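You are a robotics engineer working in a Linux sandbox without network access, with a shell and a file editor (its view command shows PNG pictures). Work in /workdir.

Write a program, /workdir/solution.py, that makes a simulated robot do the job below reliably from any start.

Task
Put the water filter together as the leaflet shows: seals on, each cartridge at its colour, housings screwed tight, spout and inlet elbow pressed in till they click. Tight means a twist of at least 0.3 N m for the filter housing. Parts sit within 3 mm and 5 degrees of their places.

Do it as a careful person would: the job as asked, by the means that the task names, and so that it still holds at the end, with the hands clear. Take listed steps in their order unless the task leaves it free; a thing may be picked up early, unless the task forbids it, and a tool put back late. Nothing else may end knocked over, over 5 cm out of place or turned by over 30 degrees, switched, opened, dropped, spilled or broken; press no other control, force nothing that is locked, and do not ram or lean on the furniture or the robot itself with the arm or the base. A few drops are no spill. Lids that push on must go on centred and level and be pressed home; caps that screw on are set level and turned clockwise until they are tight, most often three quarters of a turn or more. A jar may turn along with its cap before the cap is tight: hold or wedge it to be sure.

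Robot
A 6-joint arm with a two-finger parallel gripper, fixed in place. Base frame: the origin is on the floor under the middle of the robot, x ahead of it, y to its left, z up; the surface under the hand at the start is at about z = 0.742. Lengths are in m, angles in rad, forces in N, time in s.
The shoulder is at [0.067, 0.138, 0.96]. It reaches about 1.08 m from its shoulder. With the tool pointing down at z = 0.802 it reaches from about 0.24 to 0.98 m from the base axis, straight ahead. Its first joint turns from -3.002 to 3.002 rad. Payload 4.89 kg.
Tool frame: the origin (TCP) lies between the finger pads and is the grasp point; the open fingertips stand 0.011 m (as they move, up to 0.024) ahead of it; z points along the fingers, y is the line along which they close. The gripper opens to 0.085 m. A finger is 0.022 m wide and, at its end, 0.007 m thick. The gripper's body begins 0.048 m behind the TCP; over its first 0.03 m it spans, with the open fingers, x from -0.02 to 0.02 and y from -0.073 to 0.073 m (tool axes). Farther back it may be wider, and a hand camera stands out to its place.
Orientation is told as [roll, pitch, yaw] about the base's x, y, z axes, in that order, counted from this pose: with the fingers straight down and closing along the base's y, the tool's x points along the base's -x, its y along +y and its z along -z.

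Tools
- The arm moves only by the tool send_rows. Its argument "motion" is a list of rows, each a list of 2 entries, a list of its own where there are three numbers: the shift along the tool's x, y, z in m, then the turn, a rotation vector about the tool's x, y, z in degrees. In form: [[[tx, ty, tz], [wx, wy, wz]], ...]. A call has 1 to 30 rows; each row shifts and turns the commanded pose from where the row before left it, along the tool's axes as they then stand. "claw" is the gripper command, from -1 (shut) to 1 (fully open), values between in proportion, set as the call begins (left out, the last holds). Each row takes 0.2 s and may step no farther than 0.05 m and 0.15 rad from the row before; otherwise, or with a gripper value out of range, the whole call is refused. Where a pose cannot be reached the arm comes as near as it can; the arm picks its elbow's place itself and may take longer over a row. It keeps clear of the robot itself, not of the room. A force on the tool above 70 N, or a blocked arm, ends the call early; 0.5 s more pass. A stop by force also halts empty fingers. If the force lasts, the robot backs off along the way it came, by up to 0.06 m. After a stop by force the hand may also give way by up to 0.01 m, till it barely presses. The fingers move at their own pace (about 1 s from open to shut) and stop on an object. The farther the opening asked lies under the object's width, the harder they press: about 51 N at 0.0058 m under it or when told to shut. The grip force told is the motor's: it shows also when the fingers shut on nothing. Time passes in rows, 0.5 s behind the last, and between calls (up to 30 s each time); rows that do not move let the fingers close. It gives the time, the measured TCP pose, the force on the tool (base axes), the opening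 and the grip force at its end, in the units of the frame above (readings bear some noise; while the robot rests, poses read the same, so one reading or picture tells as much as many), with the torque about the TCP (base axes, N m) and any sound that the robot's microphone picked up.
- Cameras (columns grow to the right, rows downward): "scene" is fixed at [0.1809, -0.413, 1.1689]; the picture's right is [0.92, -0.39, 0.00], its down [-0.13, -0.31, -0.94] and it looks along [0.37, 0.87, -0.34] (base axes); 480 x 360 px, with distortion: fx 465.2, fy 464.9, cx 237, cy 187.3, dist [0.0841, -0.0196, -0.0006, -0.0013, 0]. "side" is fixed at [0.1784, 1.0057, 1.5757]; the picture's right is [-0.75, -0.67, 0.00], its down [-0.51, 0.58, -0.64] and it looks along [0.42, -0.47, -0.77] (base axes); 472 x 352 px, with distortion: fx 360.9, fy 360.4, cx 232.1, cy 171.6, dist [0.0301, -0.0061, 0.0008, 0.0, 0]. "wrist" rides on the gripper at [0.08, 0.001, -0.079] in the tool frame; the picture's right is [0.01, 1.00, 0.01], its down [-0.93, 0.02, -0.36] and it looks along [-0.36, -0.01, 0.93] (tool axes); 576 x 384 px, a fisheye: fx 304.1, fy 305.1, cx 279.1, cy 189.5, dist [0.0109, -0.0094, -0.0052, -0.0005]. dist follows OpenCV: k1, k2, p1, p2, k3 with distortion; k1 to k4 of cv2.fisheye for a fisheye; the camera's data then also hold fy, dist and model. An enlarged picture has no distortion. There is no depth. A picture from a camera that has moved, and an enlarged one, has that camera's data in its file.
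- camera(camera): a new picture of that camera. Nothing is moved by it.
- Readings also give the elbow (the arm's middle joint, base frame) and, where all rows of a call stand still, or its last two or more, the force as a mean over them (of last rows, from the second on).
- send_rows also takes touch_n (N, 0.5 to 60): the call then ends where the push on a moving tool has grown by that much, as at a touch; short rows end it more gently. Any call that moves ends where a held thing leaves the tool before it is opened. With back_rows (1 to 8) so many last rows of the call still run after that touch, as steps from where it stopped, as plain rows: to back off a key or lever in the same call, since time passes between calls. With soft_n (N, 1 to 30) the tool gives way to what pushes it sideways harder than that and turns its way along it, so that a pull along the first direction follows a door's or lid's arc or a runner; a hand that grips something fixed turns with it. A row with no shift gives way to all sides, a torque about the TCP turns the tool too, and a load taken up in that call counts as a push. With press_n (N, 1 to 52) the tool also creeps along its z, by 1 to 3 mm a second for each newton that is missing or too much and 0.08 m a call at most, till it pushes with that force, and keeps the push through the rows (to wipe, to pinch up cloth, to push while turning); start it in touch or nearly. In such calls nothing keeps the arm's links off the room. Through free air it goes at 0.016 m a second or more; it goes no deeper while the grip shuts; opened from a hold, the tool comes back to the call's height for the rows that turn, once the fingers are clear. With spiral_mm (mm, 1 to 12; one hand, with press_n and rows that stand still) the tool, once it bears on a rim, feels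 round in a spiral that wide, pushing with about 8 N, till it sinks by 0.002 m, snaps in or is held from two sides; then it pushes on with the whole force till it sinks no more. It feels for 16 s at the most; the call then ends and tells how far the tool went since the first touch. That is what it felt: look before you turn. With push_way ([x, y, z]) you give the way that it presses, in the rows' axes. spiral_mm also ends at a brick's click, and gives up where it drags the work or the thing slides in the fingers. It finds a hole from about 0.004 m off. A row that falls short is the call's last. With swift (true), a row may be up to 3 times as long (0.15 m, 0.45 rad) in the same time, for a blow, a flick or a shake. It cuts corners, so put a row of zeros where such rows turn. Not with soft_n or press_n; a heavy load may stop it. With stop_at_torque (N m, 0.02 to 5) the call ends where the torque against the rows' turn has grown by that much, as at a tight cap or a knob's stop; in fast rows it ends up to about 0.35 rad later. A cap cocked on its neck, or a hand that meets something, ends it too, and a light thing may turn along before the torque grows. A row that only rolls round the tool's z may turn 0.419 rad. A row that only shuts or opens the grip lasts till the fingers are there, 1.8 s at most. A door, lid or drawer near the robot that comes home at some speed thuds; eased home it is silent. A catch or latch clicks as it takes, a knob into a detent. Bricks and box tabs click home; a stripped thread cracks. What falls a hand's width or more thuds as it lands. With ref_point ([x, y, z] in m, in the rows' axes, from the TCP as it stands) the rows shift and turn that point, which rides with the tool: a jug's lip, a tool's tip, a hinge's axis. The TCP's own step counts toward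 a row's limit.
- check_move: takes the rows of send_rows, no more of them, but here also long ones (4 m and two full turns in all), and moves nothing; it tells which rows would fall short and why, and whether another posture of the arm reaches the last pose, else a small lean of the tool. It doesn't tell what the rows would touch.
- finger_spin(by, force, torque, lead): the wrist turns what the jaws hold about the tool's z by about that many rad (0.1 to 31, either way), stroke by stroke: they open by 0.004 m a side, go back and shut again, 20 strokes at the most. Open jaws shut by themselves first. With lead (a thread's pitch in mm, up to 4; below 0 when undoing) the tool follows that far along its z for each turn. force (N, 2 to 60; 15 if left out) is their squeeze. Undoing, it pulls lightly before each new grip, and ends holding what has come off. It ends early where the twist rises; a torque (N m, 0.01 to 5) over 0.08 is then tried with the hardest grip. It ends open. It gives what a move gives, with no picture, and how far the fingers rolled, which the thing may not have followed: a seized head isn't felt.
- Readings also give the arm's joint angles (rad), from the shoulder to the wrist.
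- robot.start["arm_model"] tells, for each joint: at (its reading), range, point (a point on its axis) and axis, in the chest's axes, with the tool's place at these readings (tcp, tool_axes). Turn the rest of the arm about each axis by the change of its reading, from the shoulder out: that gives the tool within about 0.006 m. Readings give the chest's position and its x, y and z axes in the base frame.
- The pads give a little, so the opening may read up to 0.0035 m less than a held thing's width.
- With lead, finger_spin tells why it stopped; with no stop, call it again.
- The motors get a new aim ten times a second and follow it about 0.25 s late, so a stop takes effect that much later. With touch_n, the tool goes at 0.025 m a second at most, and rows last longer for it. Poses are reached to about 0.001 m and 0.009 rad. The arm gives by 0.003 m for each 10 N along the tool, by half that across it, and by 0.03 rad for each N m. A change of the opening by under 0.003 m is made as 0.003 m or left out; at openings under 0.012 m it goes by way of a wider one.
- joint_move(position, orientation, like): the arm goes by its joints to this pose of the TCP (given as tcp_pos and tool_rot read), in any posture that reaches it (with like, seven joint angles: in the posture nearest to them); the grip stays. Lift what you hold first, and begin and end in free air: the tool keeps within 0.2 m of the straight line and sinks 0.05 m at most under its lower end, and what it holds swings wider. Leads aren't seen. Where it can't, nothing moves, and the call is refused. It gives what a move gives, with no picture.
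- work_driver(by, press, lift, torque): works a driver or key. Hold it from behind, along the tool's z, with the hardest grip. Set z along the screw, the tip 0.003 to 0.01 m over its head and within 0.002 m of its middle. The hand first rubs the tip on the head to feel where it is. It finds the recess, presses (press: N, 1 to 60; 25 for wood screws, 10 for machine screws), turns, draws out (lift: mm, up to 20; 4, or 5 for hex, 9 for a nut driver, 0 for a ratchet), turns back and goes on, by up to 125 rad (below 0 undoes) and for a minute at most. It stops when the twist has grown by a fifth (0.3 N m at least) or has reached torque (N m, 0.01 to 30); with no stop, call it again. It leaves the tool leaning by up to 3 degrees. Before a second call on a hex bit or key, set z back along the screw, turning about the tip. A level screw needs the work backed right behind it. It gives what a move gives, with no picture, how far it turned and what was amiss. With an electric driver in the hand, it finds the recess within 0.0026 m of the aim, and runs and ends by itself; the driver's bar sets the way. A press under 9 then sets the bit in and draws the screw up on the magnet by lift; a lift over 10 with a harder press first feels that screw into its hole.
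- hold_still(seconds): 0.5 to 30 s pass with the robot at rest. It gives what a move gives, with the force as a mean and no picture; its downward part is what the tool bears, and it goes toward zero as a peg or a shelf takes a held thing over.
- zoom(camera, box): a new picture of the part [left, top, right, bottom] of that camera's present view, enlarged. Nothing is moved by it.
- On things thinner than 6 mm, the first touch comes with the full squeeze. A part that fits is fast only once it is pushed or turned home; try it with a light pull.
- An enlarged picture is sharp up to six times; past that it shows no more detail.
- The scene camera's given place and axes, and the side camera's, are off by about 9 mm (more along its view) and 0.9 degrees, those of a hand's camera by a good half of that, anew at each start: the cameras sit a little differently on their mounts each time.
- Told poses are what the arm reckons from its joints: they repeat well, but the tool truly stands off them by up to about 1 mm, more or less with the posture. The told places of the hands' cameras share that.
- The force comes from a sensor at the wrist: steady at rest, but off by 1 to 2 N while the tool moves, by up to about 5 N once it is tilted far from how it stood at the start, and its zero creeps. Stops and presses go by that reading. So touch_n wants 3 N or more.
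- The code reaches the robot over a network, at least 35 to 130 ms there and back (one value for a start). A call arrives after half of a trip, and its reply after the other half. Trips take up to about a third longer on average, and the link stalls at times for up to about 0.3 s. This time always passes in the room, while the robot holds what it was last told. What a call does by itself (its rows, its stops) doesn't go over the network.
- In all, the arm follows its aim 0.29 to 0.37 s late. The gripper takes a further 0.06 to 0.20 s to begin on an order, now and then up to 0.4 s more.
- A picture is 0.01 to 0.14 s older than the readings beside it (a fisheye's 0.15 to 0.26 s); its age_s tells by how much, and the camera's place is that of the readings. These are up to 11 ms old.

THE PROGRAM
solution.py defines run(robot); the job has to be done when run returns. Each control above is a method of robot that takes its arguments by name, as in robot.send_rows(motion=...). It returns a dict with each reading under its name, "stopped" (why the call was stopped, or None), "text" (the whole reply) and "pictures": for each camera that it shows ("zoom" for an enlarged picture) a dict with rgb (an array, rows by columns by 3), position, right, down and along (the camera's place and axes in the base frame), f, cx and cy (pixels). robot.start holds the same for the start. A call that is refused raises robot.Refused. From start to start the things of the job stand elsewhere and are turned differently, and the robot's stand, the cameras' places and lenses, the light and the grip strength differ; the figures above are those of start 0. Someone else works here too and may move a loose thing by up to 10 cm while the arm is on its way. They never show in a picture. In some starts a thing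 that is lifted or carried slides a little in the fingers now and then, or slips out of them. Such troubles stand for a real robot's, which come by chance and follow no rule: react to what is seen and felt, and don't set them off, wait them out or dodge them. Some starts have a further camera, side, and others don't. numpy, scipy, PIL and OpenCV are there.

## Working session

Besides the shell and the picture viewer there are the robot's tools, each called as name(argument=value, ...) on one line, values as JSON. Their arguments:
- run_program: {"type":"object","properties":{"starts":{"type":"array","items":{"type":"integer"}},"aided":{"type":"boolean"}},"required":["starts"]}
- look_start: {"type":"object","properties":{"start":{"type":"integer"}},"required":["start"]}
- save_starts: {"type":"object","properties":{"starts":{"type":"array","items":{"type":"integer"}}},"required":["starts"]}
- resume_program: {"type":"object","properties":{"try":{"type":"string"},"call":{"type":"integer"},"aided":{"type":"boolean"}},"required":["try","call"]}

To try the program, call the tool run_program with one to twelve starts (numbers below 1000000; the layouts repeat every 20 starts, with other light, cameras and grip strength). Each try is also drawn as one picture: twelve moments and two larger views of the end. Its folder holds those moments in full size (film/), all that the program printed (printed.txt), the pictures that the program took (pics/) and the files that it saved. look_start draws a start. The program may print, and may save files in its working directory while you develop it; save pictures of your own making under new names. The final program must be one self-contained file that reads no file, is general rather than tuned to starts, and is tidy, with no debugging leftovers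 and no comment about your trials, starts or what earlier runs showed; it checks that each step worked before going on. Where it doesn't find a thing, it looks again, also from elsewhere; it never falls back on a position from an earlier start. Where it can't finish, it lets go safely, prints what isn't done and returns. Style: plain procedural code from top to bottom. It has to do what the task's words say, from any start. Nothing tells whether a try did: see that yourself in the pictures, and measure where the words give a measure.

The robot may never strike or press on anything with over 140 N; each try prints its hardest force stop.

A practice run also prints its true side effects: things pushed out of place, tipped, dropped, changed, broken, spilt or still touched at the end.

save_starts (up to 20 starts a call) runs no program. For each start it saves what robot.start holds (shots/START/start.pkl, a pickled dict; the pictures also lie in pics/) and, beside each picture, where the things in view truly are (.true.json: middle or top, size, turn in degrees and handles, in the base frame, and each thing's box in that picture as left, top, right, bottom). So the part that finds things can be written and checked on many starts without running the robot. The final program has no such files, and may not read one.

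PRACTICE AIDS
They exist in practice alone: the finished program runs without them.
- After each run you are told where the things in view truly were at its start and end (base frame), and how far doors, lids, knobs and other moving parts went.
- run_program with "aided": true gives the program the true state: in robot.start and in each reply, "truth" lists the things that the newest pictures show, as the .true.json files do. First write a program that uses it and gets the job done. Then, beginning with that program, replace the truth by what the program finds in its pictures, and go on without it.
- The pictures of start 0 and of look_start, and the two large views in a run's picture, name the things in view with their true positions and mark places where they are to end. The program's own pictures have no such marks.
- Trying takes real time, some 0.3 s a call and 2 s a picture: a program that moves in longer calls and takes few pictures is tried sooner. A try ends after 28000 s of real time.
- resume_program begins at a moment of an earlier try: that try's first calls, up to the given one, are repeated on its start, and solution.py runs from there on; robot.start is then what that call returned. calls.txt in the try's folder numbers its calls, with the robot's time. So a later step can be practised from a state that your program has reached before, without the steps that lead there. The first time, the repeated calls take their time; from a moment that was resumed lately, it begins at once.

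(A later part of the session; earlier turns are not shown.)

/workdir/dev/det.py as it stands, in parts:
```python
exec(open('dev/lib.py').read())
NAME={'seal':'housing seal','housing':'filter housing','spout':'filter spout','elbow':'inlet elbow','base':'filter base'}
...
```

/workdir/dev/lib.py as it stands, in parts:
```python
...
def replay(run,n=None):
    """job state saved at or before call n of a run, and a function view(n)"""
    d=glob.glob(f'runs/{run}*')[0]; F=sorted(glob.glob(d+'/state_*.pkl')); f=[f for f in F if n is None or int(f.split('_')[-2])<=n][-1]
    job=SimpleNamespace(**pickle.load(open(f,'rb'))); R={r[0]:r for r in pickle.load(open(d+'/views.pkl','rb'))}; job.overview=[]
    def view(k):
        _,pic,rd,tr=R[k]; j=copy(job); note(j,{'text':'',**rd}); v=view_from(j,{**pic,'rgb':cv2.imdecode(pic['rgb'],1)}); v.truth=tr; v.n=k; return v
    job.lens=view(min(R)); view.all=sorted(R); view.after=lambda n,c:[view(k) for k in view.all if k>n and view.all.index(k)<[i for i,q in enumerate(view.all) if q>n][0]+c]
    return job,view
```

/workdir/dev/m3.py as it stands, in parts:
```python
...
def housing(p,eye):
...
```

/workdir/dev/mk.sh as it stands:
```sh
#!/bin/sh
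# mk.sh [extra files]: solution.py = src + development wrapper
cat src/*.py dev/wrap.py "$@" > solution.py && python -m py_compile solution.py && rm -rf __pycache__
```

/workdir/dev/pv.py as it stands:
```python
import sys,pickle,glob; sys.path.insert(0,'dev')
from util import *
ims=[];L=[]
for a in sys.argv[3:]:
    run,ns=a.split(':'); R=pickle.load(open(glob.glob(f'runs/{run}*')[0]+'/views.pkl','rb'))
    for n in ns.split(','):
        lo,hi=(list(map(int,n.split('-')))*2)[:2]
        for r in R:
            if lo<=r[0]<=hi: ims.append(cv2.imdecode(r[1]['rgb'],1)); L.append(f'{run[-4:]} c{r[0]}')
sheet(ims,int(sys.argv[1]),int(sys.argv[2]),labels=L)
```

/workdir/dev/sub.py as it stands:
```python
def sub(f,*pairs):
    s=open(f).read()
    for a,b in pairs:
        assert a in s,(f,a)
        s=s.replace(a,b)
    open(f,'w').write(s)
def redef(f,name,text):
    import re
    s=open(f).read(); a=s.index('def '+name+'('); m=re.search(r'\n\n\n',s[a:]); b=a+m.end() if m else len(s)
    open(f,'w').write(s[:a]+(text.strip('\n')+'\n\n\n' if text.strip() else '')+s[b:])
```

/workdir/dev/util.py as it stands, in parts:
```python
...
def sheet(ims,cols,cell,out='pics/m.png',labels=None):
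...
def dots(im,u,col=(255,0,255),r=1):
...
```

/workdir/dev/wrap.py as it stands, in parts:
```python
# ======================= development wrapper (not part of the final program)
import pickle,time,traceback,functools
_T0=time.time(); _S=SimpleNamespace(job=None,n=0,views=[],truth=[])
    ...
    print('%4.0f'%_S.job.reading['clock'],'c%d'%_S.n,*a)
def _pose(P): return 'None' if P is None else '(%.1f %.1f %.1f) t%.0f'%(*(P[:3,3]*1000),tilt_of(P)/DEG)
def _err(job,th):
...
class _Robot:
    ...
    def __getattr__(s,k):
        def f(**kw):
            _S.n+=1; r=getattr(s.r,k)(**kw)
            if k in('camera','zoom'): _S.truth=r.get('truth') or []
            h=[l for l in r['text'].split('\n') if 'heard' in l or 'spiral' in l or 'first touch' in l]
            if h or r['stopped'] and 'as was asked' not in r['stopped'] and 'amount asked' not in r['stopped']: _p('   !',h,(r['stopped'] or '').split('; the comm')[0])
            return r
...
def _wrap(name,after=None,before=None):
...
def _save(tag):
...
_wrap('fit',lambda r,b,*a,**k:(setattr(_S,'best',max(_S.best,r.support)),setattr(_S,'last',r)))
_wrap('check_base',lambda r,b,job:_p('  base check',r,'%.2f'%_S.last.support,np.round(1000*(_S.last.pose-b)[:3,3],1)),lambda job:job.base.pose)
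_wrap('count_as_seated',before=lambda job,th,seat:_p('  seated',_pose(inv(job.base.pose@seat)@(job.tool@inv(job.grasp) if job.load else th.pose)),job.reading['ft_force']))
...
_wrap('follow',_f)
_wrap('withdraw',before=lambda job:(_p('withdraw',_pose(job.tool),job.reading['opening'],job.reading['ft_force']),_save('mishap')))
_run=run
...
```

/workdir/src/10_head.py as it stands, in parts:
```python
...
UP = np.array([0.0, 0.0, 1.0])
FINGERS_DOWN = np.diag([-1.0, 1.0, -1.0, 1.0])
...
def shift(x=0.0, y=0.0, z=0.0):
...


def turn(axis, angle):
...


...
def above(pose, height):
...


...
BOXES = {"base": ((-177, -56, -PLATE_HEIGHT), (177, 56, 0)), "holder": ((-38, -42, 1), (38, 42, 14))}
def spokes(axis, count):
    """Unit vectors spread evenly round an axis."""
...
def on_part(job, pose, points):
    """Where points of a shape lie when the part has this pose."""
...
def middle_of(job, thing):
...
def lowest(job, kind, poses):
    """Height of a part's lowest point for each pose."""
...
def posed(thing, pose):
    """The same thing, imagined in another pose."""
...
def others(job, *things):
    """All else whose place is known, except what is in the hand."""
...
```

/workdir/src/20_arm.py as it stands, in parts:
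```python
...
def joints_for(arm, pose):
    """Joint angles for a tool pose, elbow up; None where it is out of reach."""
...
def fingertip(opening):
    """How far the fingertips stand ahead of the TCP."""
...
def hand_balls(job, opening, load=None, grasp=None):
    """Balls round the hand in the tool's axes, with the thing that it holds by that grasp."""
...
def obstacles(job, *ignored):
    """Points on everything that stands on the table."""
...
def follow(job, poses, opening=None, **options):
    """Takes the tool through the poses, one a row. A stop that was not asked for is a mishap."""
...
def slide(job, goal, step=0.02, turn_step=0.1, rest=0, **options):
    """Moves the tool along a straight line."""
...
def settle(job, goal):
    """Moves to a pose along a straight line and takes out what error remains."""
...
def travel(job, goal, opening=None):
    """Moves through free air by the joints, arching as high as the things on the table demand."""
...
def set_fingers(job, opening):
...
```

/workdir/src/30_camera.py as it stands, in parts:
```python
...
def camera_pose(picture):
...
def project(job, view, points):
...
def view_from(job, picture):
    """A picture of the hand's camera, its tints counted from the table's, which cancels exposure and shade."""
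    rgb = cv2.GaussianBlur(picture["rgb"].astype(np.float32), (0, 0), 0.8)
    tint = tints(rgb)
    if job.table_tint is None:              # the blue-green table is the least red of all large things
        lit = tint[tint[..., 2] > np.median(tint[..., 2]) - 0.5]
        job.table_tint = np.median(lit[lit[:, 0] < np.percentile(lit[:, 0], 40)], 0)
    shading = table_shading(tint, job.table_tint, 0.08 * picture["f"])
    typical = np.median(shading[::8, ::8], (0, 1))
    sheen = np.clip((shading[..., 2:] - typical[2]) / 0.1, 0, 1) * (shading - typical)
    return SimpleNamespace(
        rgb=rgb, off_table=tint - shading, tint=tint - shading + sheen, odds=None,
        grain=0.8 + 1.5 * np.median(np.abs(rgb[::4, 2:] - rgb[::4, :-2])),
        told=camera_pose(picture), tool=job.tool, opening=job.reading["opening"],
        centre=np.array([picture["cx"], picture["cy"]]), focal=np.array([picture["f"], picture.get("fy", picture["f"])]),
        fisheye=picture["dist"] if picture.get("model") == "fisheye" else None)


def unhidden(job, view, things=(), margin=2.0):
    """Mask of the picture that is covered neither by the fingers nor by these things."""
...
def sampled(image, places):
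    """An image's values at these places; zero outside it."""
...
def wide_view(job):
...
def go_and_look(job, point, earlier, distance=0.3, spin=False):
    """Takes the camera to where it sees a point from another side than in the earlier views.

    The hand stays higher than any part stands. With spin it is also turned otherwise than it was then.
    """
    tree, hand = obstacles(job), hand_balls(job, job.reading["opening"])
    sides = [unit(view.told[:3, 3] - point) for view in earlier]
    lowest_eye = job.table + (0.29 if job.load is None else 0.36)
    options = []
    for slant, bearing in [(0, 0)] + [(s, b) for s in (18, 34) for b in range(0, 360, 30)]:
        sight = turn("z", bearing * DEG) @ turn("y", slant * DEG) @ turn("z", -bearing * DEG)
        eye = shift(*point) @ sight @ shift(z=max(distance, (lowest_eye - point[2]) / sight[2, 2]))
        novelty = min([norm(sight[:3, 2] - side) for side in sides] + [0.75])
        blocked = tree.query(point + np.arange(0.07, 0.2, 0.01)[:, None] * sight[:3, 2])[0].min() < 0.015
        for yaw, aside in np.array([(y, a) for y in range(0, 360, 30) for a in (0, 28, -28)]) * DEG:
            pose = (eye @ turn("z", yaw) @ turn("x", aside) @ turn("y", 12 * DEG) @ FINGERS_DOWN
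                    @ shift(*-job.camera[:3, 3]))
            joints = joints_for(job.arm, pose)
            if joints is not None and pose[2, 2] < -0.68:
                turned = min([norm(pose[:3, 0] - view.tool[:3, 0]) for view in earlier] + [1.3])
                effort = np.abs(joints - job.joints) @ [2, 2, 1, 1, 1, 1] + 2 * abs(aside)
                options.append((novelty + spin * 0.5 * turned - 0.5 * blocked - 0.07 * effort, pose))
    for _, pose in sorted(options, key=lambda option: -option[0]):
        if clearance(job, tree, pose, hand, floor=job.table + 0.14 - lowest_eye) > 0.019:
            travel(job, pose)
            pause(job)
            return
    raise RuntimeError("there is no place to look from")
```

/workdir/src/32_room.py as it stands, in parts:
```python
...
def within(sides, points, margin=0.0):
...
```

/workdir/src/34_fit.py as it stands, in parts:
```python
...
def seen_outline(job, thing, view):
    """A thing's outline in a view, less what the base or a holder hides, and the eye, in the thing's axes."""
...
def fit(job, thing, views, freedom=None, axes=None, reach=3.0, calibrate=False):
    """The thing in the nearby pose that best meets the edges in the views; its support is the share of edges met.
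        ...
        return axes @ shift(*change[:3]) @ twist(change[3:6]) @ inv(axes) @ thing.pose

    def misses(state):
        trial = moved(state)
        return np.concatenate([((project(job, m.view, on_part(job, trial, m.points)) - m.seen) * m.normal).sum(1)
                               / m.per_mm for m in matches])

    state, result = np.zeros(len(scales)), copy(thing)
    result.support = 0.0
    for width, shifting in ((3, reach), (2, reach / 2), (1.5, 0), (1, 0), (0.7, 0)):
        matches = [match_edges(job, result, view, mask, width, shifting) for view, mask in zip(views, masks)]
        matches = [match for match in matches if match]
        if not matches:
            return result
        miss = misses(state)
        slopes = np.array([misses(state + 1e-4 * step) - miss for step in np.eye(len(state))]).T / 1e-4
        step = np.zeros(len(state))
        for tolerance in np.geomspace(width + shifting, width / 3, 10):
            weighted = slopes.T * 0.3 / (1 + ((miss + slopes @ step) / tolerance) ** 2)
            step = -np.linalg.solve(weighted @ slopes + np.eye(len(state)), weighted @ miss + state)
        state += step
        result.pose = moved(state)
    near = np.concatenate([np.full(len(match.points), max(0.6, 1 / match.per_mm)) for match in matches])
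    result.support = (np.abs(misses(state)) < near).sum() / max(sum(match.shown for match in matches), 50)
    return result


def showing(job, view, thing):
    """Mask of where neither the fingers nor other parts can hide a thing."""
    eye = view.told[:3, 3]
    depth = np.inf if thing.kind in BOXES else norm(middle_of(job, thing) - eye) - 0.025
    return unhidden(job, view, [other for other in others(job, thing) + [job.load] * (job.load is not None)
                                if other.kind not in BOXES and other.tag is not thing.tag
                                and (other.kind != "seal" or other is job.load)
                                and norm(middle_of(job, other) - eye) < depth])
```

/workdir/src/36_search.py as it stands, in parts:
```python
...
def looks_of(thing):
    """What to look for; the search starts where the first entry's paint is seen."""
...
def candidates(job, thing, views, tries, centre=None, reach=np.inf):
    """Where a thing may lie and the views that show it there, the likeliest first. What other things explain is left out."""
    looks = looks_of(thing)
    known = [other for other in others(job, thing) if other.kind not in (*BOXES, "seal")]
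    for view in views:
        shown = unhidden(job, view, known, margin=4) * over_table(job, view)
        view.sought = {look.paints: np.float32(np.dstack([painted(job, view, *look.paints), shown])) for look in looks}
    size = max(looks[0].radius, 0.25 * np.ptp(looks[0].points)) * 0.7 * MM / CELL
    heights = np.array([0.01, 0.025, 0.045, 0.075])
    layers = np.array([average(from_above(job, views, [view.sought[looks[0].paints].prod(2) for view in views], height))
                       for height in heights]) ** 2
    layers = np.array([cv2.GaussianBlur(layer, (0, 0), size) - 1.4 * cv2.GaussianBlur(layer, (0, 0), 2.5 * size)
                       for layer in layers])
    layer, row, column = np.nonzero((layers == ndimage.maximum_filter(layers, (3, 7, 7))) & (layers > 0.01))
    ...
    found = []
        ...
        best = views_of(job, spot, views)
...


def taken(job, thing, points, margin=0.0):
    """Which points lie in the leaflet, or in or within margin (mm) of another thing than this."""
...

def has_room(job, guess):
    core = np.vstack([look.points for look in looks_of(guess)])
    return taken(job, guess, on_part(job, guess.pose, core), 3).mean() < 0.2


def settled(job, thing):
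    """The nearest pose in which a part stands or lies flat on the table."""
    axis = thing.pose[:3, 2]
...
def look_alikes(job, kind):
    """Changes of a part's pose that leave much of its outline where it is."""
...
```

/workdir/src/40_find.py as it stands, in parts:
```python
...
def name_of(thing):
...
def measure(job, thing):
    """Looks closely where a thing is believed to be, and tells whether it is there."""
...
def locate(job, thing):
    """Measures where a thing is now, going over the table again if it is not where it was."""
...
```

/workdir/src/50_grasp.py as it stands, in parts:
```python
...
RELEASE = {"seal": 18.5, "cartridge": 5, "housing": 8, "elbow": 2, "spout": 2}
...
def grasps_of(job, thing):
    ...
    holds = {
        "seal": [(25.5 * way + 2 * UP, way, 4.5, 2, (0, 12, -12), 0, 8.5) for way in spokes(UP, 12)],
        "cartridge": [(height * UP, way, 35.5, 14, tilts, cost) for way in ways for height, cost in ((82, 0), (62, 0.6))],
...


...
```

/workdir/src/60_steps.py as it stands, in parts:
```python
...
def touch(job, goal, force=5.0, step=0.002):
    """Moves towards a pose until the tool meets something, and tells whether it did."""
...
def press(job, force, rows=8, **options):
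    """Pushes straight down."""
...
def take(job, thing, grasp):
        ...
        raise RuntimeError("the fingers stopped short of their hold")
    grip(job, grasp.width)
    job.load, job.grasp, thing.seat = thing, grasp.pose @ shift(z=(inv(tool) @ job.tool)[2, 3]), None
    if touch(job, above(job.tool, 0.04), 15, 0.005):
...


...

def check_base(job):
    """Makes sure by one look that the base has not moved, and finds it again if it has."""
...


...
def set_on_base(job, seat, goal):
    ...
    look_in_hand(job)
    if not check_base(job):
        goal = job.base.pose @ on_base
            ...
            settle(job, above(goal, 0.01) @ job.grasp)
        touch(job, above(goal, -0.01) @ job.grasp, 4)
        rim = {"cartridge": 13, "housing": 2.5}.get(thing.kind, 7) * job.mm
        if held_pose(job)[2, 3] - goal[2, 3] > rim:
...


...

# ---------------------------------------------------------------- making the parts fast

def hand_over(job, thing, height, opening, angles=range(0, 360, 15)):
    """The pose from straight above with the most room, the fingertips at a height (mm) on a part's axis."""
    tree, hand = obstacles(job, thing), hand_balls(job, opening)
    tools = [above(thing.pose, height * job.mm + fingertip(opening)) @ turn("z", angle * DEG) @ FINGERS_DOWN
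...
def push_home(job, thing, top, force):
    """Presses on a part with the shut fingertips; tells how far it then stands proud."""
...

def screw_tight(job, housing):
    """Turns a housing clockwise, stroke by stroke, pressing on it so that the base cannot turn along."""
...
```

```bash
cd /workdir && ls runs/021_start100 runs/021_start100/film | head -40; grep -n "== housing" runs/020_start101/printed.txt; sed -n '/== housing/,+22p' runs/020_start101/printed.txt | cut -c1-330; tail -5 runs/021_start100/calls.txt | cut -c1-200
```

```text
runs/021_start100:
calls.txt
film
film.png
pics
printed.txt
solution.py

runs/021_start100/film:
00_0s.png
01_18s.png
02_31s.png
03_48s.png
04_59s.png
05_75s.png
06_86s.png
07_105s.png
08_118s.png
09_140s.png
10_157s.png
11_184s.png
55: 553 c297 == housing real 646
 553 c297 == housing real 646
 562 c303 measure housing True 0.78 (646.5 -198.3 776.9) t90 moved 1.8 err[ 0.4 -0.   0.2]
 562 c304 take housing w 56 cost 0.0 tilt 45 awk 1.2
 588 c316   taken dz 0.0 open 56.8
 595 c319   in hand [-1.2 -0.1 -0.6] [ 0.1 -0.2 -0.1] 0.84 err[1.2 0.1 0.9] lean 45
 615 c332 measure base False 0.49 (550.0 134.1 785.7) t1 moved 0.2 err[ 0.1  0.2 -0.6]
 664 c361 tour 0.48 10
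 683 c367 measure base False 0.13 (633.9 -3.7 785.9) t0 moved 0.0 err[  83.9 -137.7   -0.4]
 727 c379 measure base False 0.69 (512.1 214.2 785.7) t0 moved 253.6 err[-37.9  80.2  -0.6]
 759 c391 measure base False 0.57 (549.9 134.1 785.9) t0 moved 0.9 err[-0.1  0.1 -0.4]
 804 c403 measure base False 0.55 (550.1 134.1 785.9) t0 moved 88.9 err[ 0.1  0.1 -0.4]
 856 c435 tour 0.8 11
 883 c441 measure base True 0.69 (550.0 133.8 785.7) t0 moved 0.6 err[-0.  -0.2 -0.6]
 883 c441   base check False 0.08 [-75.9 263.7  -0. ]
 904 c445   in hand [0.7 0.3 1.2] [-0.2  2.1  0.2] 0.84 err[-0.9 -0.5 -0.4] lean 45
 915 c452    ! ['the tool went since the first touch: [-0.003, 0.0019, -0.0001]'] 
 932 c452   seated (3.1 3.6 11.0) t0 [0.0, 2.3, 8.2]
 968 c462   screw  2.9/5.3/0.06
 989 c469   screw  2.9/2.0/0.06
1010 c475   screw  2.9/99.8/0.06
1040 c491   screw  2.2/97.4/-0.16 2.2/97.4/-0.19 2.2/97.4/-0.21 2.3/97.4/-0.23 2.3/97.4/-0.25 2.3/97.4/-0.26 2.3/97.4/-0.30 2.4/97.3/-0.30 2.5/97.1/-0.31 2.7/97.2/-0.29 2.8/97.1/0.07
1282 c734   screw  -2.9/97.1/-0.30 -2.9/97.1/-0.32 -2.8/97.2/-0.27 -2.8/97.2/-0.29 -2.8/97.2/-0.30 -2.8/97.2/-0.32 -2.8/97.2/-0.31 -2.7/97.2/-0.29 -2.7/97.2/-0.28 -2.7/97.2/-0.31 -2.6/97.1/-0.31 -2.6/96.9/-0.30 -2.6/96.9/-0.31 -2.6/96.9/-0.31 -2.5/97.0/-0.27 -2.5/97.0/-0.28 -2.5/97.0/-0.29 -2.5/97.1/-0.29 -2.5/97.1/-0.31 -2.4/97
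Mishap with the housing: the fingers did not get a proper hold
132 179.6 s send_rows
133 181.2 s send_rows
134 182.6 s send_rows
135 183.7 s hold_still
136 183.8 s camera
```

```bash
cd /workdir && cat > /tmp/e1.py <<'EOF'
exec(open('dev/sub.py').read())
# seal grasp
sub('src/50_grasp.py',
 ('''"seal": [(25.5 * way + 2 * UP, way, 4.5, 2, (0, 12, -12), 0, 8.5) for way in spokes(UP, 12)],''',
  '''"seal": [(25.8 * way + 2 * UP, way, 6.5, 2, tilts, cost, 6.5) for way in spokes(UP, 12)
                 for tilts, cost in (((0,), 0), ((10, -10, 20, -20), 2))],'''))
redef('src/60_steps.py','grip','''
def grip(job, width, soft=False):
    """Shuts the fingers on something of this width; what is soft is squeezed only a little."""
    if abs(set_fingers(job, soft * 0.77 * width) - width) > 0.004:
        raise RuntimeError("the fingers did not get a proper hold")
''')
sub('src/60_steps.py',('''    grip(job, grasp.width)
    job.load''','''    grip(job, grasp.width, soft=thing.kind == "seal")
    job.load'''),
 ('''{"cartridge": 13, "housing": 2.5}''','''{"cartridge": 13, "housing": 6}'''))
redef('src/60_steps.py','screw_tight','''
def screw_stroke(job):
    """Turns the wrist clockwise as far as it goes, or until the housing is tight; gives the twist that was reached.

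    The hand presses down meanwhile, so that the base cannot turn along. Where the twist rises, it goes step by step.
    """
    twists, careful = [0.0], 0
    press(job, 15, 4)
    while twists[-1] < TIGHT and job.joints[5] < 2.75 and sum(np.array(twists) > 0.3) < 25:
        if twists[-1] > 0.15 or careful > 0:
            step = 0.03 if twists[-1] > 0.3 else 0.08
            twists.append(follow(job, [job.tool @ turn("z", step)] * 3, press_n=25)["wrist_torque"][2])
            careful -= 1
        elif follow(job, [job.tool @ turn("z", angle) for angle in np.arange(0.2, 2.96 - job.joints[5], 0.2)],
                    press_n=15, stop_at_torque=0.13)["stopped"]:
            press(job, 25)
            careful = 12
    return max(twists)


def screw_tight(job, housing):
    """Takes a housing from above and screws it down, stroke by stroke."""
    width = 53.5 * job.mm
    job.hold = SimpleNamespace(width=width, opening=width + 0.014)
    tool = housing.pose @ shift(z=(85 + RELEASE["housing"]) * job.mm + fingertip(width)) @ FINGERS_DOWN
    tool = next(pose @ turn("z", -2.9 - joints[5]) for pose in (tool, tool @ turn("z", 1))
                if (joints := joints_for(job.arm, pose)) is not None)
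    travel(job, above(tool, 0.045), job.hold.opening)
    settle(job, above(tool, 0.03))
    if touch(job, tool, 6, 0.004):
        raise RuntimeError("the fingers do not go over the housing")
    for _ in range(6):
        settle(job, tool)
        grip(job, width)
        reached = screw_stroke(job)
        press(job, 1, 4)
        set_fingers(job, job.hold.opening)
        if reached >= TIGHT or job.joints[5] < 2.75:
            break
        tool = above(tool, np.clip(job.tool[2, 3] - tool[2, 3], -0.003, 0))
        follow(job, [tool @ turn("z", angle) for angle in np.linspace(job.joints[5] + 2.9, 0, 17)])
    slide(job, above(job.tool, 0.045), 0.01)
    job.hold = None
    locate(job, job.base)
    if reached < 0.4 or push_home(job, housing, 104.5, 5) > 0.0025:
        raise RuntimeError("the housing is not screwed down")
''')
sub('src/60_steps.py',('''# ---------------------------------------------------------------- making the parts fast
''','''# ---------------------------------------------------------------- making the parts fast

TIGHT = 0.6         # N m: twice the twist that is asked for

'''))
redef('src/34_fit.py','showing','''
def showing(job, view, thing):
    """Mask of where neither the fingers nor other parts can hide a thing."""
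    eye = view.told[:3, 3]
    depth = np.inf if thing.kind in BOXES else norm(middle_of(job, thing) - eye) - 0.025
    covers = others(job, thing)
    if thing.kind == "base":
        covers = [other for other in covers if other.seat is None]
        covers += [posed(part, thing.pose @ part.seat) for part in job.things if part.seat is not None]
    covers = [other for other in covers if other.kind not in (*BOXES, "seal")]
    covers += [job.load] * (job.load is not None and job.load.tag is not thing.tag)
    return unhidden(job, view, [other for other in covers if norm(middle_of(job, other) - eye) < depth])
''')
redef('src/36_search.py','has_room','''
def has_room(job, guess):
    """Whether a thing can be there: over the table, no higher than it can rest, and not inside another."""
    core = on_part(job, guess.pose, np.vstack([look.points for look in looks_of(guess)]))
    return (taken(job, guess, core, 3).mean() < 0.2 and within(job.table_edges, core).any()
            and -0.008 < lowest(job, guess.kind, guess.pose) - job.table < 60 * job.mm)
''')
EOF
python /tmp/e1.py && cat > /tmp/t1.py <<'EOF'
exec(open('dev/lib.py').read())
job,view=replay('020_start101',297)
print([(t.kind,t.seat is not None) for t in job.things])
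print([k for k in view.all if 300<k<445])
B=job.base
for n in (320,379,391,435):
    V=view.after(n,2)
    print(n,[v.n for v in V],[round(float(fit(job,posed(B,B.pose@c),V).support),2) for c in [np.eye(4)]+look_alikes(job,'base')])
V=view.after(320,2)+view.after(379,2)
ims=[]
for v in V:
    g=fit(job,B,[v]); m=showing(job,v,g); e,_=seen_outline(job,g,v); u=project(job,v,on_part(job,g.pose,e[:,:3])); im=v.rgb.astype(np.uint8).copy(); dots(im,u[sampled(m,u)>.99],(255,0,255),.8); ims.append(im); print(g.support)
sheet(ims,2,480)
EOF
python /tmp/t1.py
```

```text
[('base', False), ('holder', False), ('holder', False), ('seal', True), ('seal', True), ('seal', True), ('cartridge', True), ('cartridge', True), ('cartridge', True), ('elbow', False), ('housing', False), ('housing', False), ('housing', False), ('spout', False)]
[303, 304, 309, 319, 320, 323, 326, 329, 332, 334, 337, 340, 343, 346, 349, 352, 355, 358, 361, 364, 367, 370, 373, 376, 379, 382, 385, 388, 391, 394, 397, 400, 403, 405, 408, 411, 414, 417, 420, 423, 426, 429, 432, 435, 438, 441]
320 [323, 326] [0.54, 0.08, 0.08, 0.46, 0.22, 0.21, 0.24, 0.17, 0.25, 0.25]
379 [382, 385] [0.57, 0.09, 0.11, 0.38, 0.32, 0.3, 0.29, 0.24, 0.29, 0.2]
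391 [394, 397] [0.46, 0.11, 0.14, 0.15, 0.27, 0.35, 0.23, 0.35, 0.24, 0.45]
435 [438, 441] [0.69, 0.17, 0.11, 0.44, 0.38, 0.35, 0.37, 0.37, 0.43, 0.38]
0.5319767441860465
0.580952380952381
0.5784313725490197
0.5968253968253968
```

View /workdir/pics/m.png

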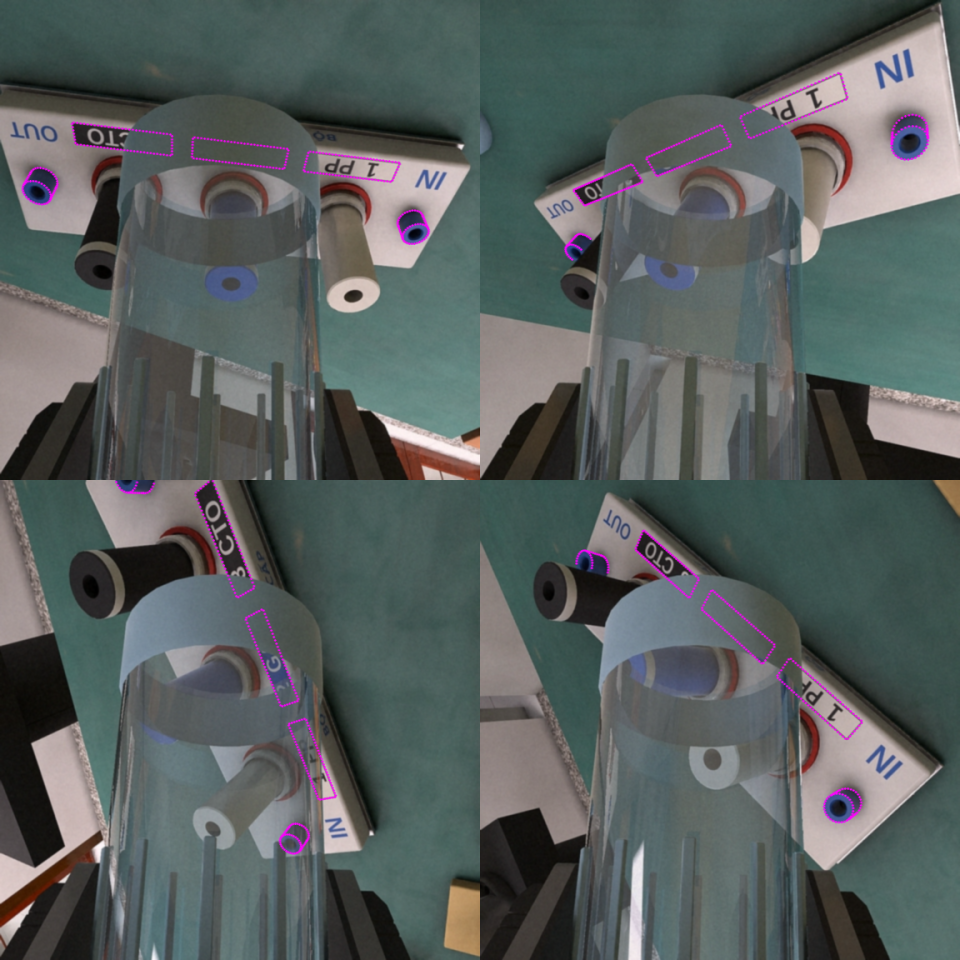

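```bash
cd /workdir && cat > /tmp/e2.py <<'EOF'
exec(open('dev/sub.py').read())
sub('src/30_camera.py',('''told=camera_pose(picture), tool=job.tool, opening=job.reading["opening"],
''','''told=camera_pose(picture), tool=job.tool, opening=job.reading["opening"],
        held=[posed(job.load, job.tool @ inv(job.grasp))] if job.load else [],
'''),
('''tree, hand = obstacles(job), hand_balls(job, job.reading["opening"])
    sides''','''tree, hand = obstacles(job), hand_balls(job, job.reading["opening"], job.load, job.grasp)
    sides'''),
('''floor=job.table + 0.14 - lowest_eye) > 0.019''','''floor=-0.15) > 0.019'''))
sub('src/34_fit.py',('''    covers += [job.load] * (job.load is not None and job.load.tag is not thing.tag)
''','''    covers += [other for other in view.held if other.tag is not thing.tag]
'''),
('''    result.support = 0.0
''','''    result.support = result.shown = 0
'''),
('''    result.support = (np.abs(misses(state)) < near).sum() / max(sum(match.shown for match in matches), 50)
''','''    result.shown = sum(match.shown for match in matches)
    result.support = (np.abs(misses(state)) < near).sum() / max(result.shown, 50)
'''))
sub('src/36_search.py',('unhidden(job, view, known, margin=4)','unhidden(job, view, known + view.held, margin=4)'))
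redef('src/60_steps.py','check_base','''
def base_has_moved(job):
    """Compares the base with what the camera shows of it from here, and measures it again where they disagree."""
    seen = fit(job, job.base, [wide_view(job)], (3, 3, 0.3, 0, 0, 0.02))
    if seen.shown < 60 or seen.support > 0.45 and norm(seen.pose - job.base.pose, axis=0) @ [0.15, 0, 0, 1] < 0.004:
        return False
    if not measure(job, job.base):
        raise RuntimeError("the base is not where it was")
    return True
''')
sub('src/60_steps.py',('if not check_base(job):','if base_has_moved(job):'),
('''        touch(job, above(goal, -0.01) @ job.grasp, 4)
''','''        if not touch(job, above(goal, -0.012) @ job.grasp, 4):
            raise RuntimeError(f"there is nothing under the {name_of(thing)}")
'''))
s=open('dev/wrap.py').read()
a=s.index('def _p('); b=s.index('def _pose')
s=s[:a]+'''_LOG=open('log.txt','w',buffering=1); _S.limit=2; _S.cap=3300; _S.only=None; _S.mis=[]
class _Stop(BaseException): pass
def _p(*a):
    print('%4.0f'%_S.job.reading['clock'],'c%d'%_S.n,*a,file=_LOG)
'''+s[b:]
s=s.replace("            _S.n+=1; r=","            if time.time()-_T0>_S.cap: raise _Stop('time cap')\n            _S.n+=1; r=")
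s=s.replace("_wrap('check_base',lambda r,b,job:_p('  base check',r,'%.2f'%_S.last.support,","_wrap('base_has_moved',lambda r,b,job:_p('  base moved',r,'%.2f'%_S.last.support,_S.last.shown,")
a=s.index("_wrap('withdraw'")
s=s[:a]+'''def _w(job):
    e=sys.exception(); _p('MISHAP',e,[f.name for f in traceback.extract_tb(e.__traceback__) if f.name!='g'][1:],_pose(job.tool),job.reading['opening'],job.reading['ft_force']); _save('mishap'); _S.mis.append(_S.n)
    if len(_S.mis)>=_S.limit: wide_view(job); raise _Stop('mishaps')
_wrap('withdraw',before=_w)
_install=install
def install(job,th,seat):
    if _S.only is None or th.kind in _S.only: _install(job,th,seat)
_run=run
def run(robot):
    try:
        _run(_Robot(robot))
    except _Stop as e: print('dev stop:',e)
    except Exception: traceback.print_exc(file=sys.stdout,limit=-4)
    job=_S.job; _save('end'); pickle.dump(_S.views,open('views.pkl','wb')); print('t %.0f real %.0f cpu %.0f'%(job.reading['clock'],time.time()-_T0,time.process_time()),'mishaps at',_S.mis)
'''
s=s.replace('import pickle,time,traceback,functools','import pickle,time,traceback,sys')
open('dev/wrap.py','w').write(s)
sub('dev/lib.py',("job=SimpleNamespace(**pickle.load(open(f,'rb')));","job=SimpleNamespace(**pickle.load(open(f,'rb'))); job.file=f;"))
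EOF
python /tmp/e2.py && dev/mk.sh
```

```text
(no output)
```

run_program(starts=[120,121,122,123,124,125], aided=true)

```text
start 120: the program ran to its end; ended at 182 s after 88 calls; force stops 0; side effects: lf seal holder is still touched; lf seal2 is still touched; picture: runs/022_start120/film.png
truly, at the start (base frame, m): filter base middle [0.572, 0.523, 0.771], turned -95.0 degrees; housing seal middle [0.716, 0.6, 0.76], turned -86.0 degrees; white filter cartridge middle [0.424, 0.643, 0.79], turned 133.0 degrees; housing seal middle [0.722, 0.526, 0.76], turned -86.0 degrees; blue filter cartridge middle [0.656, 0.789, 0.79], turned 106.0 degrees; housing seal middle [0.727, 0.453, 0.76], turned -86.0 degrees; black filter cartridge middle [0.444, 0.793, 0.79], turned -148.0 degrees; filter housing middle [0.531, 0.224, 0.77], turned -73.0 degrees; filter housing middle [0.721, 0.164, 0.77], turned 101.0 degrees; filter housing middle [0.776, 0.35, 0.77], turned 17.0 degrees; filter spout middle [0.566, 0.072, 0.759], turned -131.0 degrees; inlet elbow middle [0.815, 0.673, 0.751], turned 126.0 degrees
truly, at the end (base frame, m): filter base middle [0.572, 0.523, 0.771], turned -95.0 degrees; housing seal middle [0.717, 0.6, 0.76], turned -85.0 degrees; white filter cartridge middle [0.424, 0.643, 0.79], turned 133.0 degrees; housing seal middle [0.723, 0.527, 0.76], turned -85.0 degrees; blue filter cartridge middle [0.656, 0.789, 0.79], turned 106.0 degrees; housing seal middle [0.73, 0.456, 0.76], turned -91.0 degrees; black filter cartridge middle [0.444, 0.793, 0.79], turned -148.0 degrees; filter housing middle [0.531, 0.224, 0.77], turned -73.0 degrees; filter housing middle [0.721, 0.164, 0.77], turned 101.0 degrees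; filter housing middle [0.776, 0.35, 0.77], turned 17.0 degrees; filter spout middle [0.566, 0.072, 0.759], turned -131.0 degrees; inlet elbow middle [0.815, 0.673, 0.751], turned 126.0 degrees; seal holder middle [0.723, 0.527, 0.75], turned -85.0 degrees; leaflet middle [0.951, 0.565, 0.867], turned -87.0 degrees; elbow holder middle [0.755, 0.786, 0.758], turned 95.0 degrees; spout holder middle [0.587, 0.068, 0.758], turned 96.0 degrees
Traceback (most recent call last):
  File "solution.py", line 1546, in bring
    take(job, thing, grasp)
    ~~~~^^^^^^^^^^^^^^^^^^^
  File "solution.py", line 1810, in g
    r=f(*a,**k)
  File "solution.py", line 1425, in take
    grip(job, grasp.width, soft=thing.kind == "seal")
    ~~~~^^^^^^^^^^^^^^^^^^^^^^^^^^^^^^^^^^^^^^^^^^^^^
  File "solution.py", line 1811, in g
    if after: after(r,b,*a,**k)
              ~~~~~^^^^^^^^^^^^
TypeError: <lambda>() got an unexpected keyword argument 'soft'
t 182 real 250 cpu 75 mishaps at []

start 121: the program ran to its end; ended at 552 s after 228 calls; force stops 0; side effects: none; picture: runs/022_start121/film.png
truly, at the start (base frame, m): filter base middle [0.55, 0.134, 0.779], turned 115.0 degrees; housing seal middle [0.772, 0.199, 0.768], turned -80.0 degrees; white filter cartridge middle [0.386, 0.309, 0.799], turned -109.0 degrees; housing seal middle [0.785, 0.123, 0.768], turned -80.0 degrees; blue filter cartridge middle [0.672, 0.516, 0.799], turned -133.0 degrees; housing seal middle [0.798, 0.048, 0.768], turned -80.0 degrees; black filter cartridge middle [0.549, -0.085, 0.799], turned 100.0 degrees; filter housing middle [0.581, 0.401, 0.803], turned -78.0 degrees; filter housing middle [0.597, -0.222, 0.777], turned -55.0 degrees; filter housing middle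 [0.755, -0.179, 0.777], turned -10.0 degrees; filter spout middle [0.778, -0.073, 0.842], turned -83.0 degrees; inlet elbow middle [0.765, 0.296, 0.757], turned 26.0 degrees
truly, at the end (base frame, m): filter base middle [0.55, 0.134, 0.779], turned 115.0 degrees; housing seal middle [0.772, 0.199, 0.768], turned -80.0 degrees; white filter cartridge middle [0.386, 0.309, 0.799], turned -109.0 degrees; housing seal middle [0.785, 0.123, 0.768], turned -80.0 degrees; blue filter cartridge middle [0.672, 0.516, 0.799], turned -133.0 degrees; housing seal middle [0.798, 0.048, 0.768], turned -80.0 degrees; black filter cartridge middle [0.549, -0.085, 0.799], turned 100.0 degrees; filter housing middle [0.581, 0.401, 0.803], turned -78.0 degrees; filter housing middle [0.597, -0.222, 0.777], turned -55.0 degrees; filter housing middle [0.755, -0.179, 0.777], turned -10.0 degrees; filter spout middle [0.778, -0.073, 0.842], turned -83.0 degrees; inlet elbow middle [0.765, 0.296, 0.757], turned 26.0 degrees; seal holder middle [0.785, 0.123, 0.757], turned -80.0 degrees; elbow holder middle [0.84, 0.33, 0.765], turned -98.0 degrees
Stopped: the base is nowhere to be seen. Not done: seal, seal, seal, cartridge, cartridge, cartridge, housing, housing, housing, elbow, spout.
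t 552 real 588 cpu 264 mishaps at [226]

start 122: the program ran to its end; ended at 171 s after 89 calls; force stops 0; side effects: lf seal holder is still touched; lf seal2 is still touched; picture: runs/022_start122/film.png
truly, at the start (base frame, m): filter base middle [0.625, -0.007, 0.771], turned -83.0 degrees; housing seal middle [0.776, 0.101, 0.76], turned -93.0 degrees; white filter cartridge middle [0.774, 0.218, 0.79], turned -77.0 degrees; housing seal middle [0.773, 0.029, 0.76], turned -93.0 degrees; blue filter cartridge middle [0.57, 0.253, 0.79], turned 125.0 degrees; housing seal middle [0.77, -0.042, 0.76], turned -93.0 degrees; black filter cartridge middle [0.845, 0.214, 0.79], turned 154.0 degrees; filter housing middle [0.48, -0.242, 0.769], turned -75.0 degrees; filter housing middle [0.57, -0.405, 0.769], turned 47.0 degrees; filter housing middle [0.708, -0.258, 0.769], turned -163.0 degrees; filter spout middle [0.816, -0.238, 0.751], turned -139.0 degrees; inlet elbow middle [0.923, 0.224, 0.75], turned -62.0 degrees
truly, at the end (base frame, m): filter base middle [0.625, -0.007, 0.771], turned -83.0 degrees; housing seal middle [0.778, 0.1, 0.76], turned -92.0 degrees; white filter cartridge middle [0.774, 0.218, 0.79], turned -77.0 degrees; housing seal middle [0.775, 0.029, 0.76], turned -92.0 degrees; blue filter cartridge middle [0.57, 0.253, 0.79], turned 125.0 degrees; housing seal middle [0.773, -0.042, 0.761], turned -93.0 degrees; black filter cartridge middle [0.845, 0.214, 0.79], turned 154.0 degrees; filter housing middle [0.48, -0.242, 0.769], turned -75.0 degrees; filter housing middle [0.57, -0.405, 0.769], turned 47.0 degrees; filter housing middle [0.708, -0.258, 0.769], turned -163.0 degrees; filter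 spout middle [0.816, -0.238, 0.751], turned -139.0 degrees; inlet elbow middle [0.923, 0.224, 0.75], turned -62.0 degrees; seal holder middle [0.775, 0.029, 0.75], turned -92.0 degrees; spout holder middle [0.843, -0.156, 0.758], turned -150.0 degrees; elbow holder middle [0.911, 0.149, 0.758], turned -73.0 degrees; leaflet middle [1.025, -0.14, 0.869], turned -93.0 degrees
Traceback (most recent call last):
  File "solution.py", line 1546, in bring
    take(job, thing, grasp)
    ~~~~^^^^^^^^^^^^^^^^^^^
  File "solution.py", line 1810, in g
    r=f(*a,**k)
  File "solution.py", line 1425, in take
    grip(job, grasp.width, soft=thing.kind == "seal")
    ~~~~^^^^^^^^^^^^^^^^^^^^^^^^^^^^^^^^^^^^^^^^^^^^^
  File "solution.py", line 1811, in g
    if after: after(r,b,*a,**k)
              ~~~~~^^^^^^^^^^^^
TypeError: <lambda>() got an unexpected keyword argument 'soft'
t 171 real 253 cpu 79 mishaps at []

start 123: the program ran to its end; ended at 23 s after 19 calls; force stops 0; side effects: none; picture: runs/022_start123/film.png
truly, at the start (base frame, m): filter base middle [0.445, 0.132, 0.76], turned -17.0 degrees; housing seal middle [0.672, 0.323, 0.75], turned -77.0 degrees; white filter cartridge middle [0.488, 0.433, 0.779], turned 93.0 degrees; housing seal middle [0.69, 0.25, 0.75], turned -77.0 degrees; blue filter cartridge middle [0.506, 0.354, 0.779], turned -149.0 degrees; housing seal middle [0.707, 0.177, 0.75], turned -77.0 degrees; black filter cartridge middle [0.389, 0.526, 0.779], turned 73.0 degrees; filter housing middle [0.651, 0.456, 0.759], turned 90.0 degrees; filter housing middle [0.535, -0.033, 0.759], turned -51.0 degrees; filter housing middle [0.663, -0.021, 0.759], turned -163.0 degrees; filter spout middle [0.774,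 0.089, 0.747], turned -52.0 degrees; inlet elbow middle [0.667, -0.223, 0.74], turned 76.0 degrees
truly, at the end (base frame, m): filter base middle [0.445, 0.132, 0.76], turned -17.0 degrees; housing seal middle [0.672, 0.323, 0.75], turned -77.0 degrees; white filter cartridge middle [0.488, 0.433, 0.779], turned 93.0 degrees; housing seal middle [0.69, 0.25, 0.75], turned -77.0 degrees; blue filter cartridge middle [0.506, 0.354, 0.779], turned -149.0 degrees; housing seal middle [0.707, 0.177, 0.75], turned -77.0 degrees; black filter cartridge middle [0.389, 0.526, 0.779], turned 73.0 degrees; filter housing middle [0.651, 0.456, 0.759], turned 90.0 degrees; filter housing middle [0.535, -0.033, 0.759], turned -51.0 degrees; filter housing middle [0.663, -0.021, 0.759], turned -163.0 degrees; filter spout middle [0.774, 0.089, 0.747], turned -52.0 degrees; inlet elbow middle [0.667, -0.223, 0.74], turned 76.0 degrees
Stopped: there is no free way for the arm. Not done: seal, seal, seal, cartridge, cartridge, cartridge, housing, housing, housing, elbow, spout.
t 23 real 17 cpu 1 mishaps at [17]

start 124: the program ran to its end; ended at 218 s after 112 calls; force stops 0; side effects: lf seal holder is still touched; lf seal2 is still touched; picture: runs/022_start124/film.png
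truly, at the start (base frame, m): filter base middle [0.669, 0.186, 0.765], turned 106.0 degrees; housing seal middle [0.856, 0.239, 0.756], turned -92.0 degrees; white filter cartridge middle [0.641, 0.51, 0.784], turned 5.0 degrees; housing seal middle [0.853, 0.169, 0.756], turned -92.0 degrees; blue filter cartridge middle [0.762, 0.289, 0.784], turned 175.0 degrees; housing seal middle [0.85, 0.098, 0.756], turned -92.0 degrees; black filter cartridge middle [0.611, 0.432, 0.784], turned -103.0 degrees; filter housing middle [0.517, -0.07, 0.764], turned 172.0 degrees; filter housing middle [0.879, 0.379, 0.764], turned 9.0 degrees; filter housing middle [0.819, -0.165, 0.764], turned -26.0 degrees; filter spout middle [0.838, -0.048, 0.754], turned -100.0 degrees; inlet elbow middle [0.596, -0.178, 0.759], turned 28.0 degrees
truly, at the end (base frame, m): filter base middle [0.669, 0.186, 0.765], turned 106.0 degrees; housing seal middle [0.857, 0.235, 0.756], turned -92.0 degrees; white filter cartridge middle [0.641, 0.51, 0.784], turned 5.0 degrees; housing seal middle [0.855, 0.165, 0.756], turned -92.0 degrees; blue filter cartridge middle [0.762, 0.289, 0.784], turned 175.0 degrees; housing seal middle [0.852, 0.096, 0.756], turned -91.0 degrees; black filter cartridge middle [0.611, 0.432, 0.784], turned -103.0 degrees; filter housing middle [0.517, -0.07, 0.764], turned 172.0 degrees; filter housing middle [0.879, 0.379, 0.764], turned 9.0 degrees; filter housing middle [0.819, -0.165, 0.764], turned -26.0 degrees; filter spout middle [0.838, -0.048, 0.754], turned -100.0 degrees; inlet elbow middle [0.596, -0.178, 0.759], turned 28.0 degrees; seal holder middle [0.855, 0.165, 0.745], turned -92.0 degrees; spout holder middle [0.871, -0.021, 0.753],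 turned -55.0 degrees; leaflet middle [1.071, 0.1, 0.878], turned -89.0 degrees; elbow holder middle [0.605, -0.217, 0.753], turned -47.0 degrees
Traceback (most recent call last):
  File "solution.py", line 1546, in bring
    take(job, thing, grasp)
    ~~~~^^^^^^^^^^^^^^^^^^^
  File "solution.py", line 1810, in g
    r=f(*a,**k)
  File "solution.py", line 1425, in take
    grip(job, grasp.width, soft=thing.kind == "seal")
    ~~~~^^^^^^^^^^^^^^^^^^^^^^^^^^^^^^^^^^^^^^^^^^^^^
  File "solution.py", line 1811, in g
    if after: after(r,b,*a,**k)
              ~~~~~^^^^^^^^^^^^
TypeError: <lambda>() got an unexpected keyword argument 'soft'
t 218 real 290 cpu 92 mishaps at []

start 125: the program ran to its end; ended at 184 s after 90 calls; force stops 0; side effects: lf seal holder is still touched; lf seal0 is still touched; picture: runs/022_start125/film.png
truly, at the start (base frame, m): filter base middle [0.377, -0.457, 0.762], turned 130.0 degrees; housing seal middle [0.588, -0.609, 0.752], turned -130.0 degrees; white filter cartridge middle [0.517, -0.249, 0.782], turned 56.0 degrees; housing seal middle [0.54, -0.667, 0.752], turned -130.0 degrees; blue filter cartridge middle [0.623, -0.214, 0.782], turned -90.0 degrees; housing seal middle [0.492, -0.725, 0.752], turned -130.0 degrees; black filter cartridge middle [0.615, -0.425, 0.782], turned -55.0 degrees; filter housing middle [0.212, -0.609, 0.761], turned 42.0 degrees; filter housing middle [0.206, -0.822, 0.786], turned -153.0 degrees; filter housing middle [0.339, -0.701, 0.761], turned -128.0 degrees; filter spout middle [0.436, -0.851, 0.75], turned -83.0 degrees; inlet elbow middle [0.69, -0.541, 0.75], turned 62.0 degrees; elbow holder middle [0.688, -0.5, 0.749], turned -93.0 degrees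; seal holder middle [0.54, -0.667, 0.741], turned -130.0 degrees
truly, at the end (base frame, m): filter base middle [0.377, -0.457, 0.762], turned 130.0 degrees; housing seal middle [0.593, -0.609, 0.751], turned -136.0 degrees; white filter cartridge middle [0.517, -0.249, 0.782], turned 56.0 degrees; housing seal middle [0.542, -0.668, 0.751], turned -131.0 degrees; blue filter cartridge middle [0.623, -0.214, 0.782], turned -90.0 degrees; housing seal middle [0.493, -0.725, 0.751], turned -131.0 degrees; black filter cartridge middle [0.615, -0.425, 0.782], turned -55.0 degrees; filter housing middle [0.212, -0.609, 0.761], turned 42.0 degrees; filter housing middle [0.206, -0.822, 0.786], turned -153.0 degrees; filter housing middle [0.339, -0.701, 0.761], turned -128.0 degrees; filter spout middle [0.436, -0.851, 0.75], turned -83.0 degrees; inlet elbow middle [0.69, -0.541, 0.75], turned 62.0 degrees; seal holder middle [0.542, -0.668, 0.741], turned -131.0 degrees; elbow holder middle [0.688, -0.5, 0.749], turned -93.0 degrees; leaflet middle [0.701, -0.811, 0.874], turned -127.0 degrees; spout holder middle [0.401, -0.812, 0.749], turned -111.0 degrees
Traceback (most recent call last):
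  File "solution.py", line 1546, in bring
    take(job, thing, grasp)
    ~~~~^^^^^^^^^^^^^^^^^^^
  File "solution.py", line 1810, in g
    r=f(*a,**k)
  File "solution.py", line 1425, in take
    grip(job, grasp.width, soft=thing.kind == "seal")
    ~~~~^^^^^^^^^^^^^^^^^^^^^^^^^^^^^^^^^^^^^^^^^^^^^
  File "solution.py", line 1811, in g
    if after: after(r,b,*a,**k)
              ~~~~~^^^^^^^^^^^^
TypeError: <lambda>() got an unexpected keyword argument 'soft'
t 184 real 258 cpu 82 mishaps at []
```

```bash
cd /workdir && sed -i "/^_wrap('grip'/d" dev/wrap.py && cut -c1-250 runs/022_start121/log.txt runs/022_start123/log.txt runs/022_start124/log.txt; python dev/pv.py 3 380 022_start123:0-19
```

```text
  36 c29 tour 0.48 10
 114 c66 measure base False 0.49 (561.5 161.5 783.9) t0 moved 36.6 err[11.5 27.5 -3. ]
 161 c95 tour 0.48 10
 191 c107 measure base False 0.50 (558.1 160.4 773.0) t1 moved 35.1 err[  8.   26.5 -13.9]
 229 c119 measure base False 0.55 (523.9 137.1 771.6) t0 moved 64.8 err[-26.1   3.1 -15.2]
 274 c131 measure base False 0.55 (523.6 136.7 771.1) t1 moved 65.0 err[-26.6   2.7 -15.7]
 310 c143 measure base False 0.55 (523.9 137.4 768.8) t2 moved 246.7 err[-26.3   3.4 -18. ]
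 368 c178 tour 0.8 12
 410 c190 measure base False 0.50 (558.4 160.7 772.7) t1 moved 34.8 err[  8.5  26.8 -14.2]
 454 c202 measure base False 0.54 (523.9 136.8 770.8) t1 moved 64.7 err[-26.3   2.8 -16.1]
 496 c214 measure base False 0.55 (524.1 137.2 771.2) t0 moved 64.9 err[-26.    3.3 -15.6]
 539 c226 measure base False 0.55 (524.0 137.1 771.6) t0 moved 65.0 err[-26.1   3.2 -15.2]
 539 c226 MISHAP the base is nowhere to be seen ['study_base', 'locate'] (521.5 272.6 934.7) t144 0.0851 [1.5, 1.9, 0.8]
  19 c17 MISHAP there is no free way for the arm ['find_base', 'tour', 'travel'] (306.3 -339.4 1081.2) t180 0.0851 [-0.2, 0.3, 0.1]
  31 c26 tour 0.48 9
  86 c51 base (668.9 186.3 772.2) t0 mm 0.975 ('white', 'blue', 'black') err[-0.1  0.3  0.4]
 125 c57 measure holder True 0.74 (605.0 -216.0 736.2) t0 moved 1.9 
 160 c75 measure elbow True 0.88 (591.8 -153.1 759.1) t90 moved 4.5 err[ 0.  -0.5 -0.6]
 169 c81 measure housing True 0.77 (840.8 -119.7 763.3) t90 moved 0.8 err[-0.  -0.7 -1. ]
 178 c87 measure housing True 0.78 (555.1 -104.0 762.1) t90 moved 2.6 err[ 0.5  0.4 -2.2]
 191 c96 measure spout True 0.74 (875.6 15.7 769.5) t100 moved 1.2 err[ 0.4  0.8 -0.5]
 191 c96 survey [('bas', 0.0), ('hol', 0.67), ('hol', 0.74), ('sea', 0.71), ('sea', 0.7), ('sea', 0.69), ('car', 0.69), ('car', 0.82), ('car', 0.88), ('elb', 0.88), ('hou', 0.77), ('hou', 0.68), ('hou', 0.78), ('spo', 0.74)]
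 191 c96 == seal real 265
 201 c102 measure seal True 0.97 (850.5 98.1 754.7) t1 moved 1.4 err[0.5 0.1 0.4]
 201 c103 take seal w 6 cost 0.0 tilt 1 awk 0.8
```

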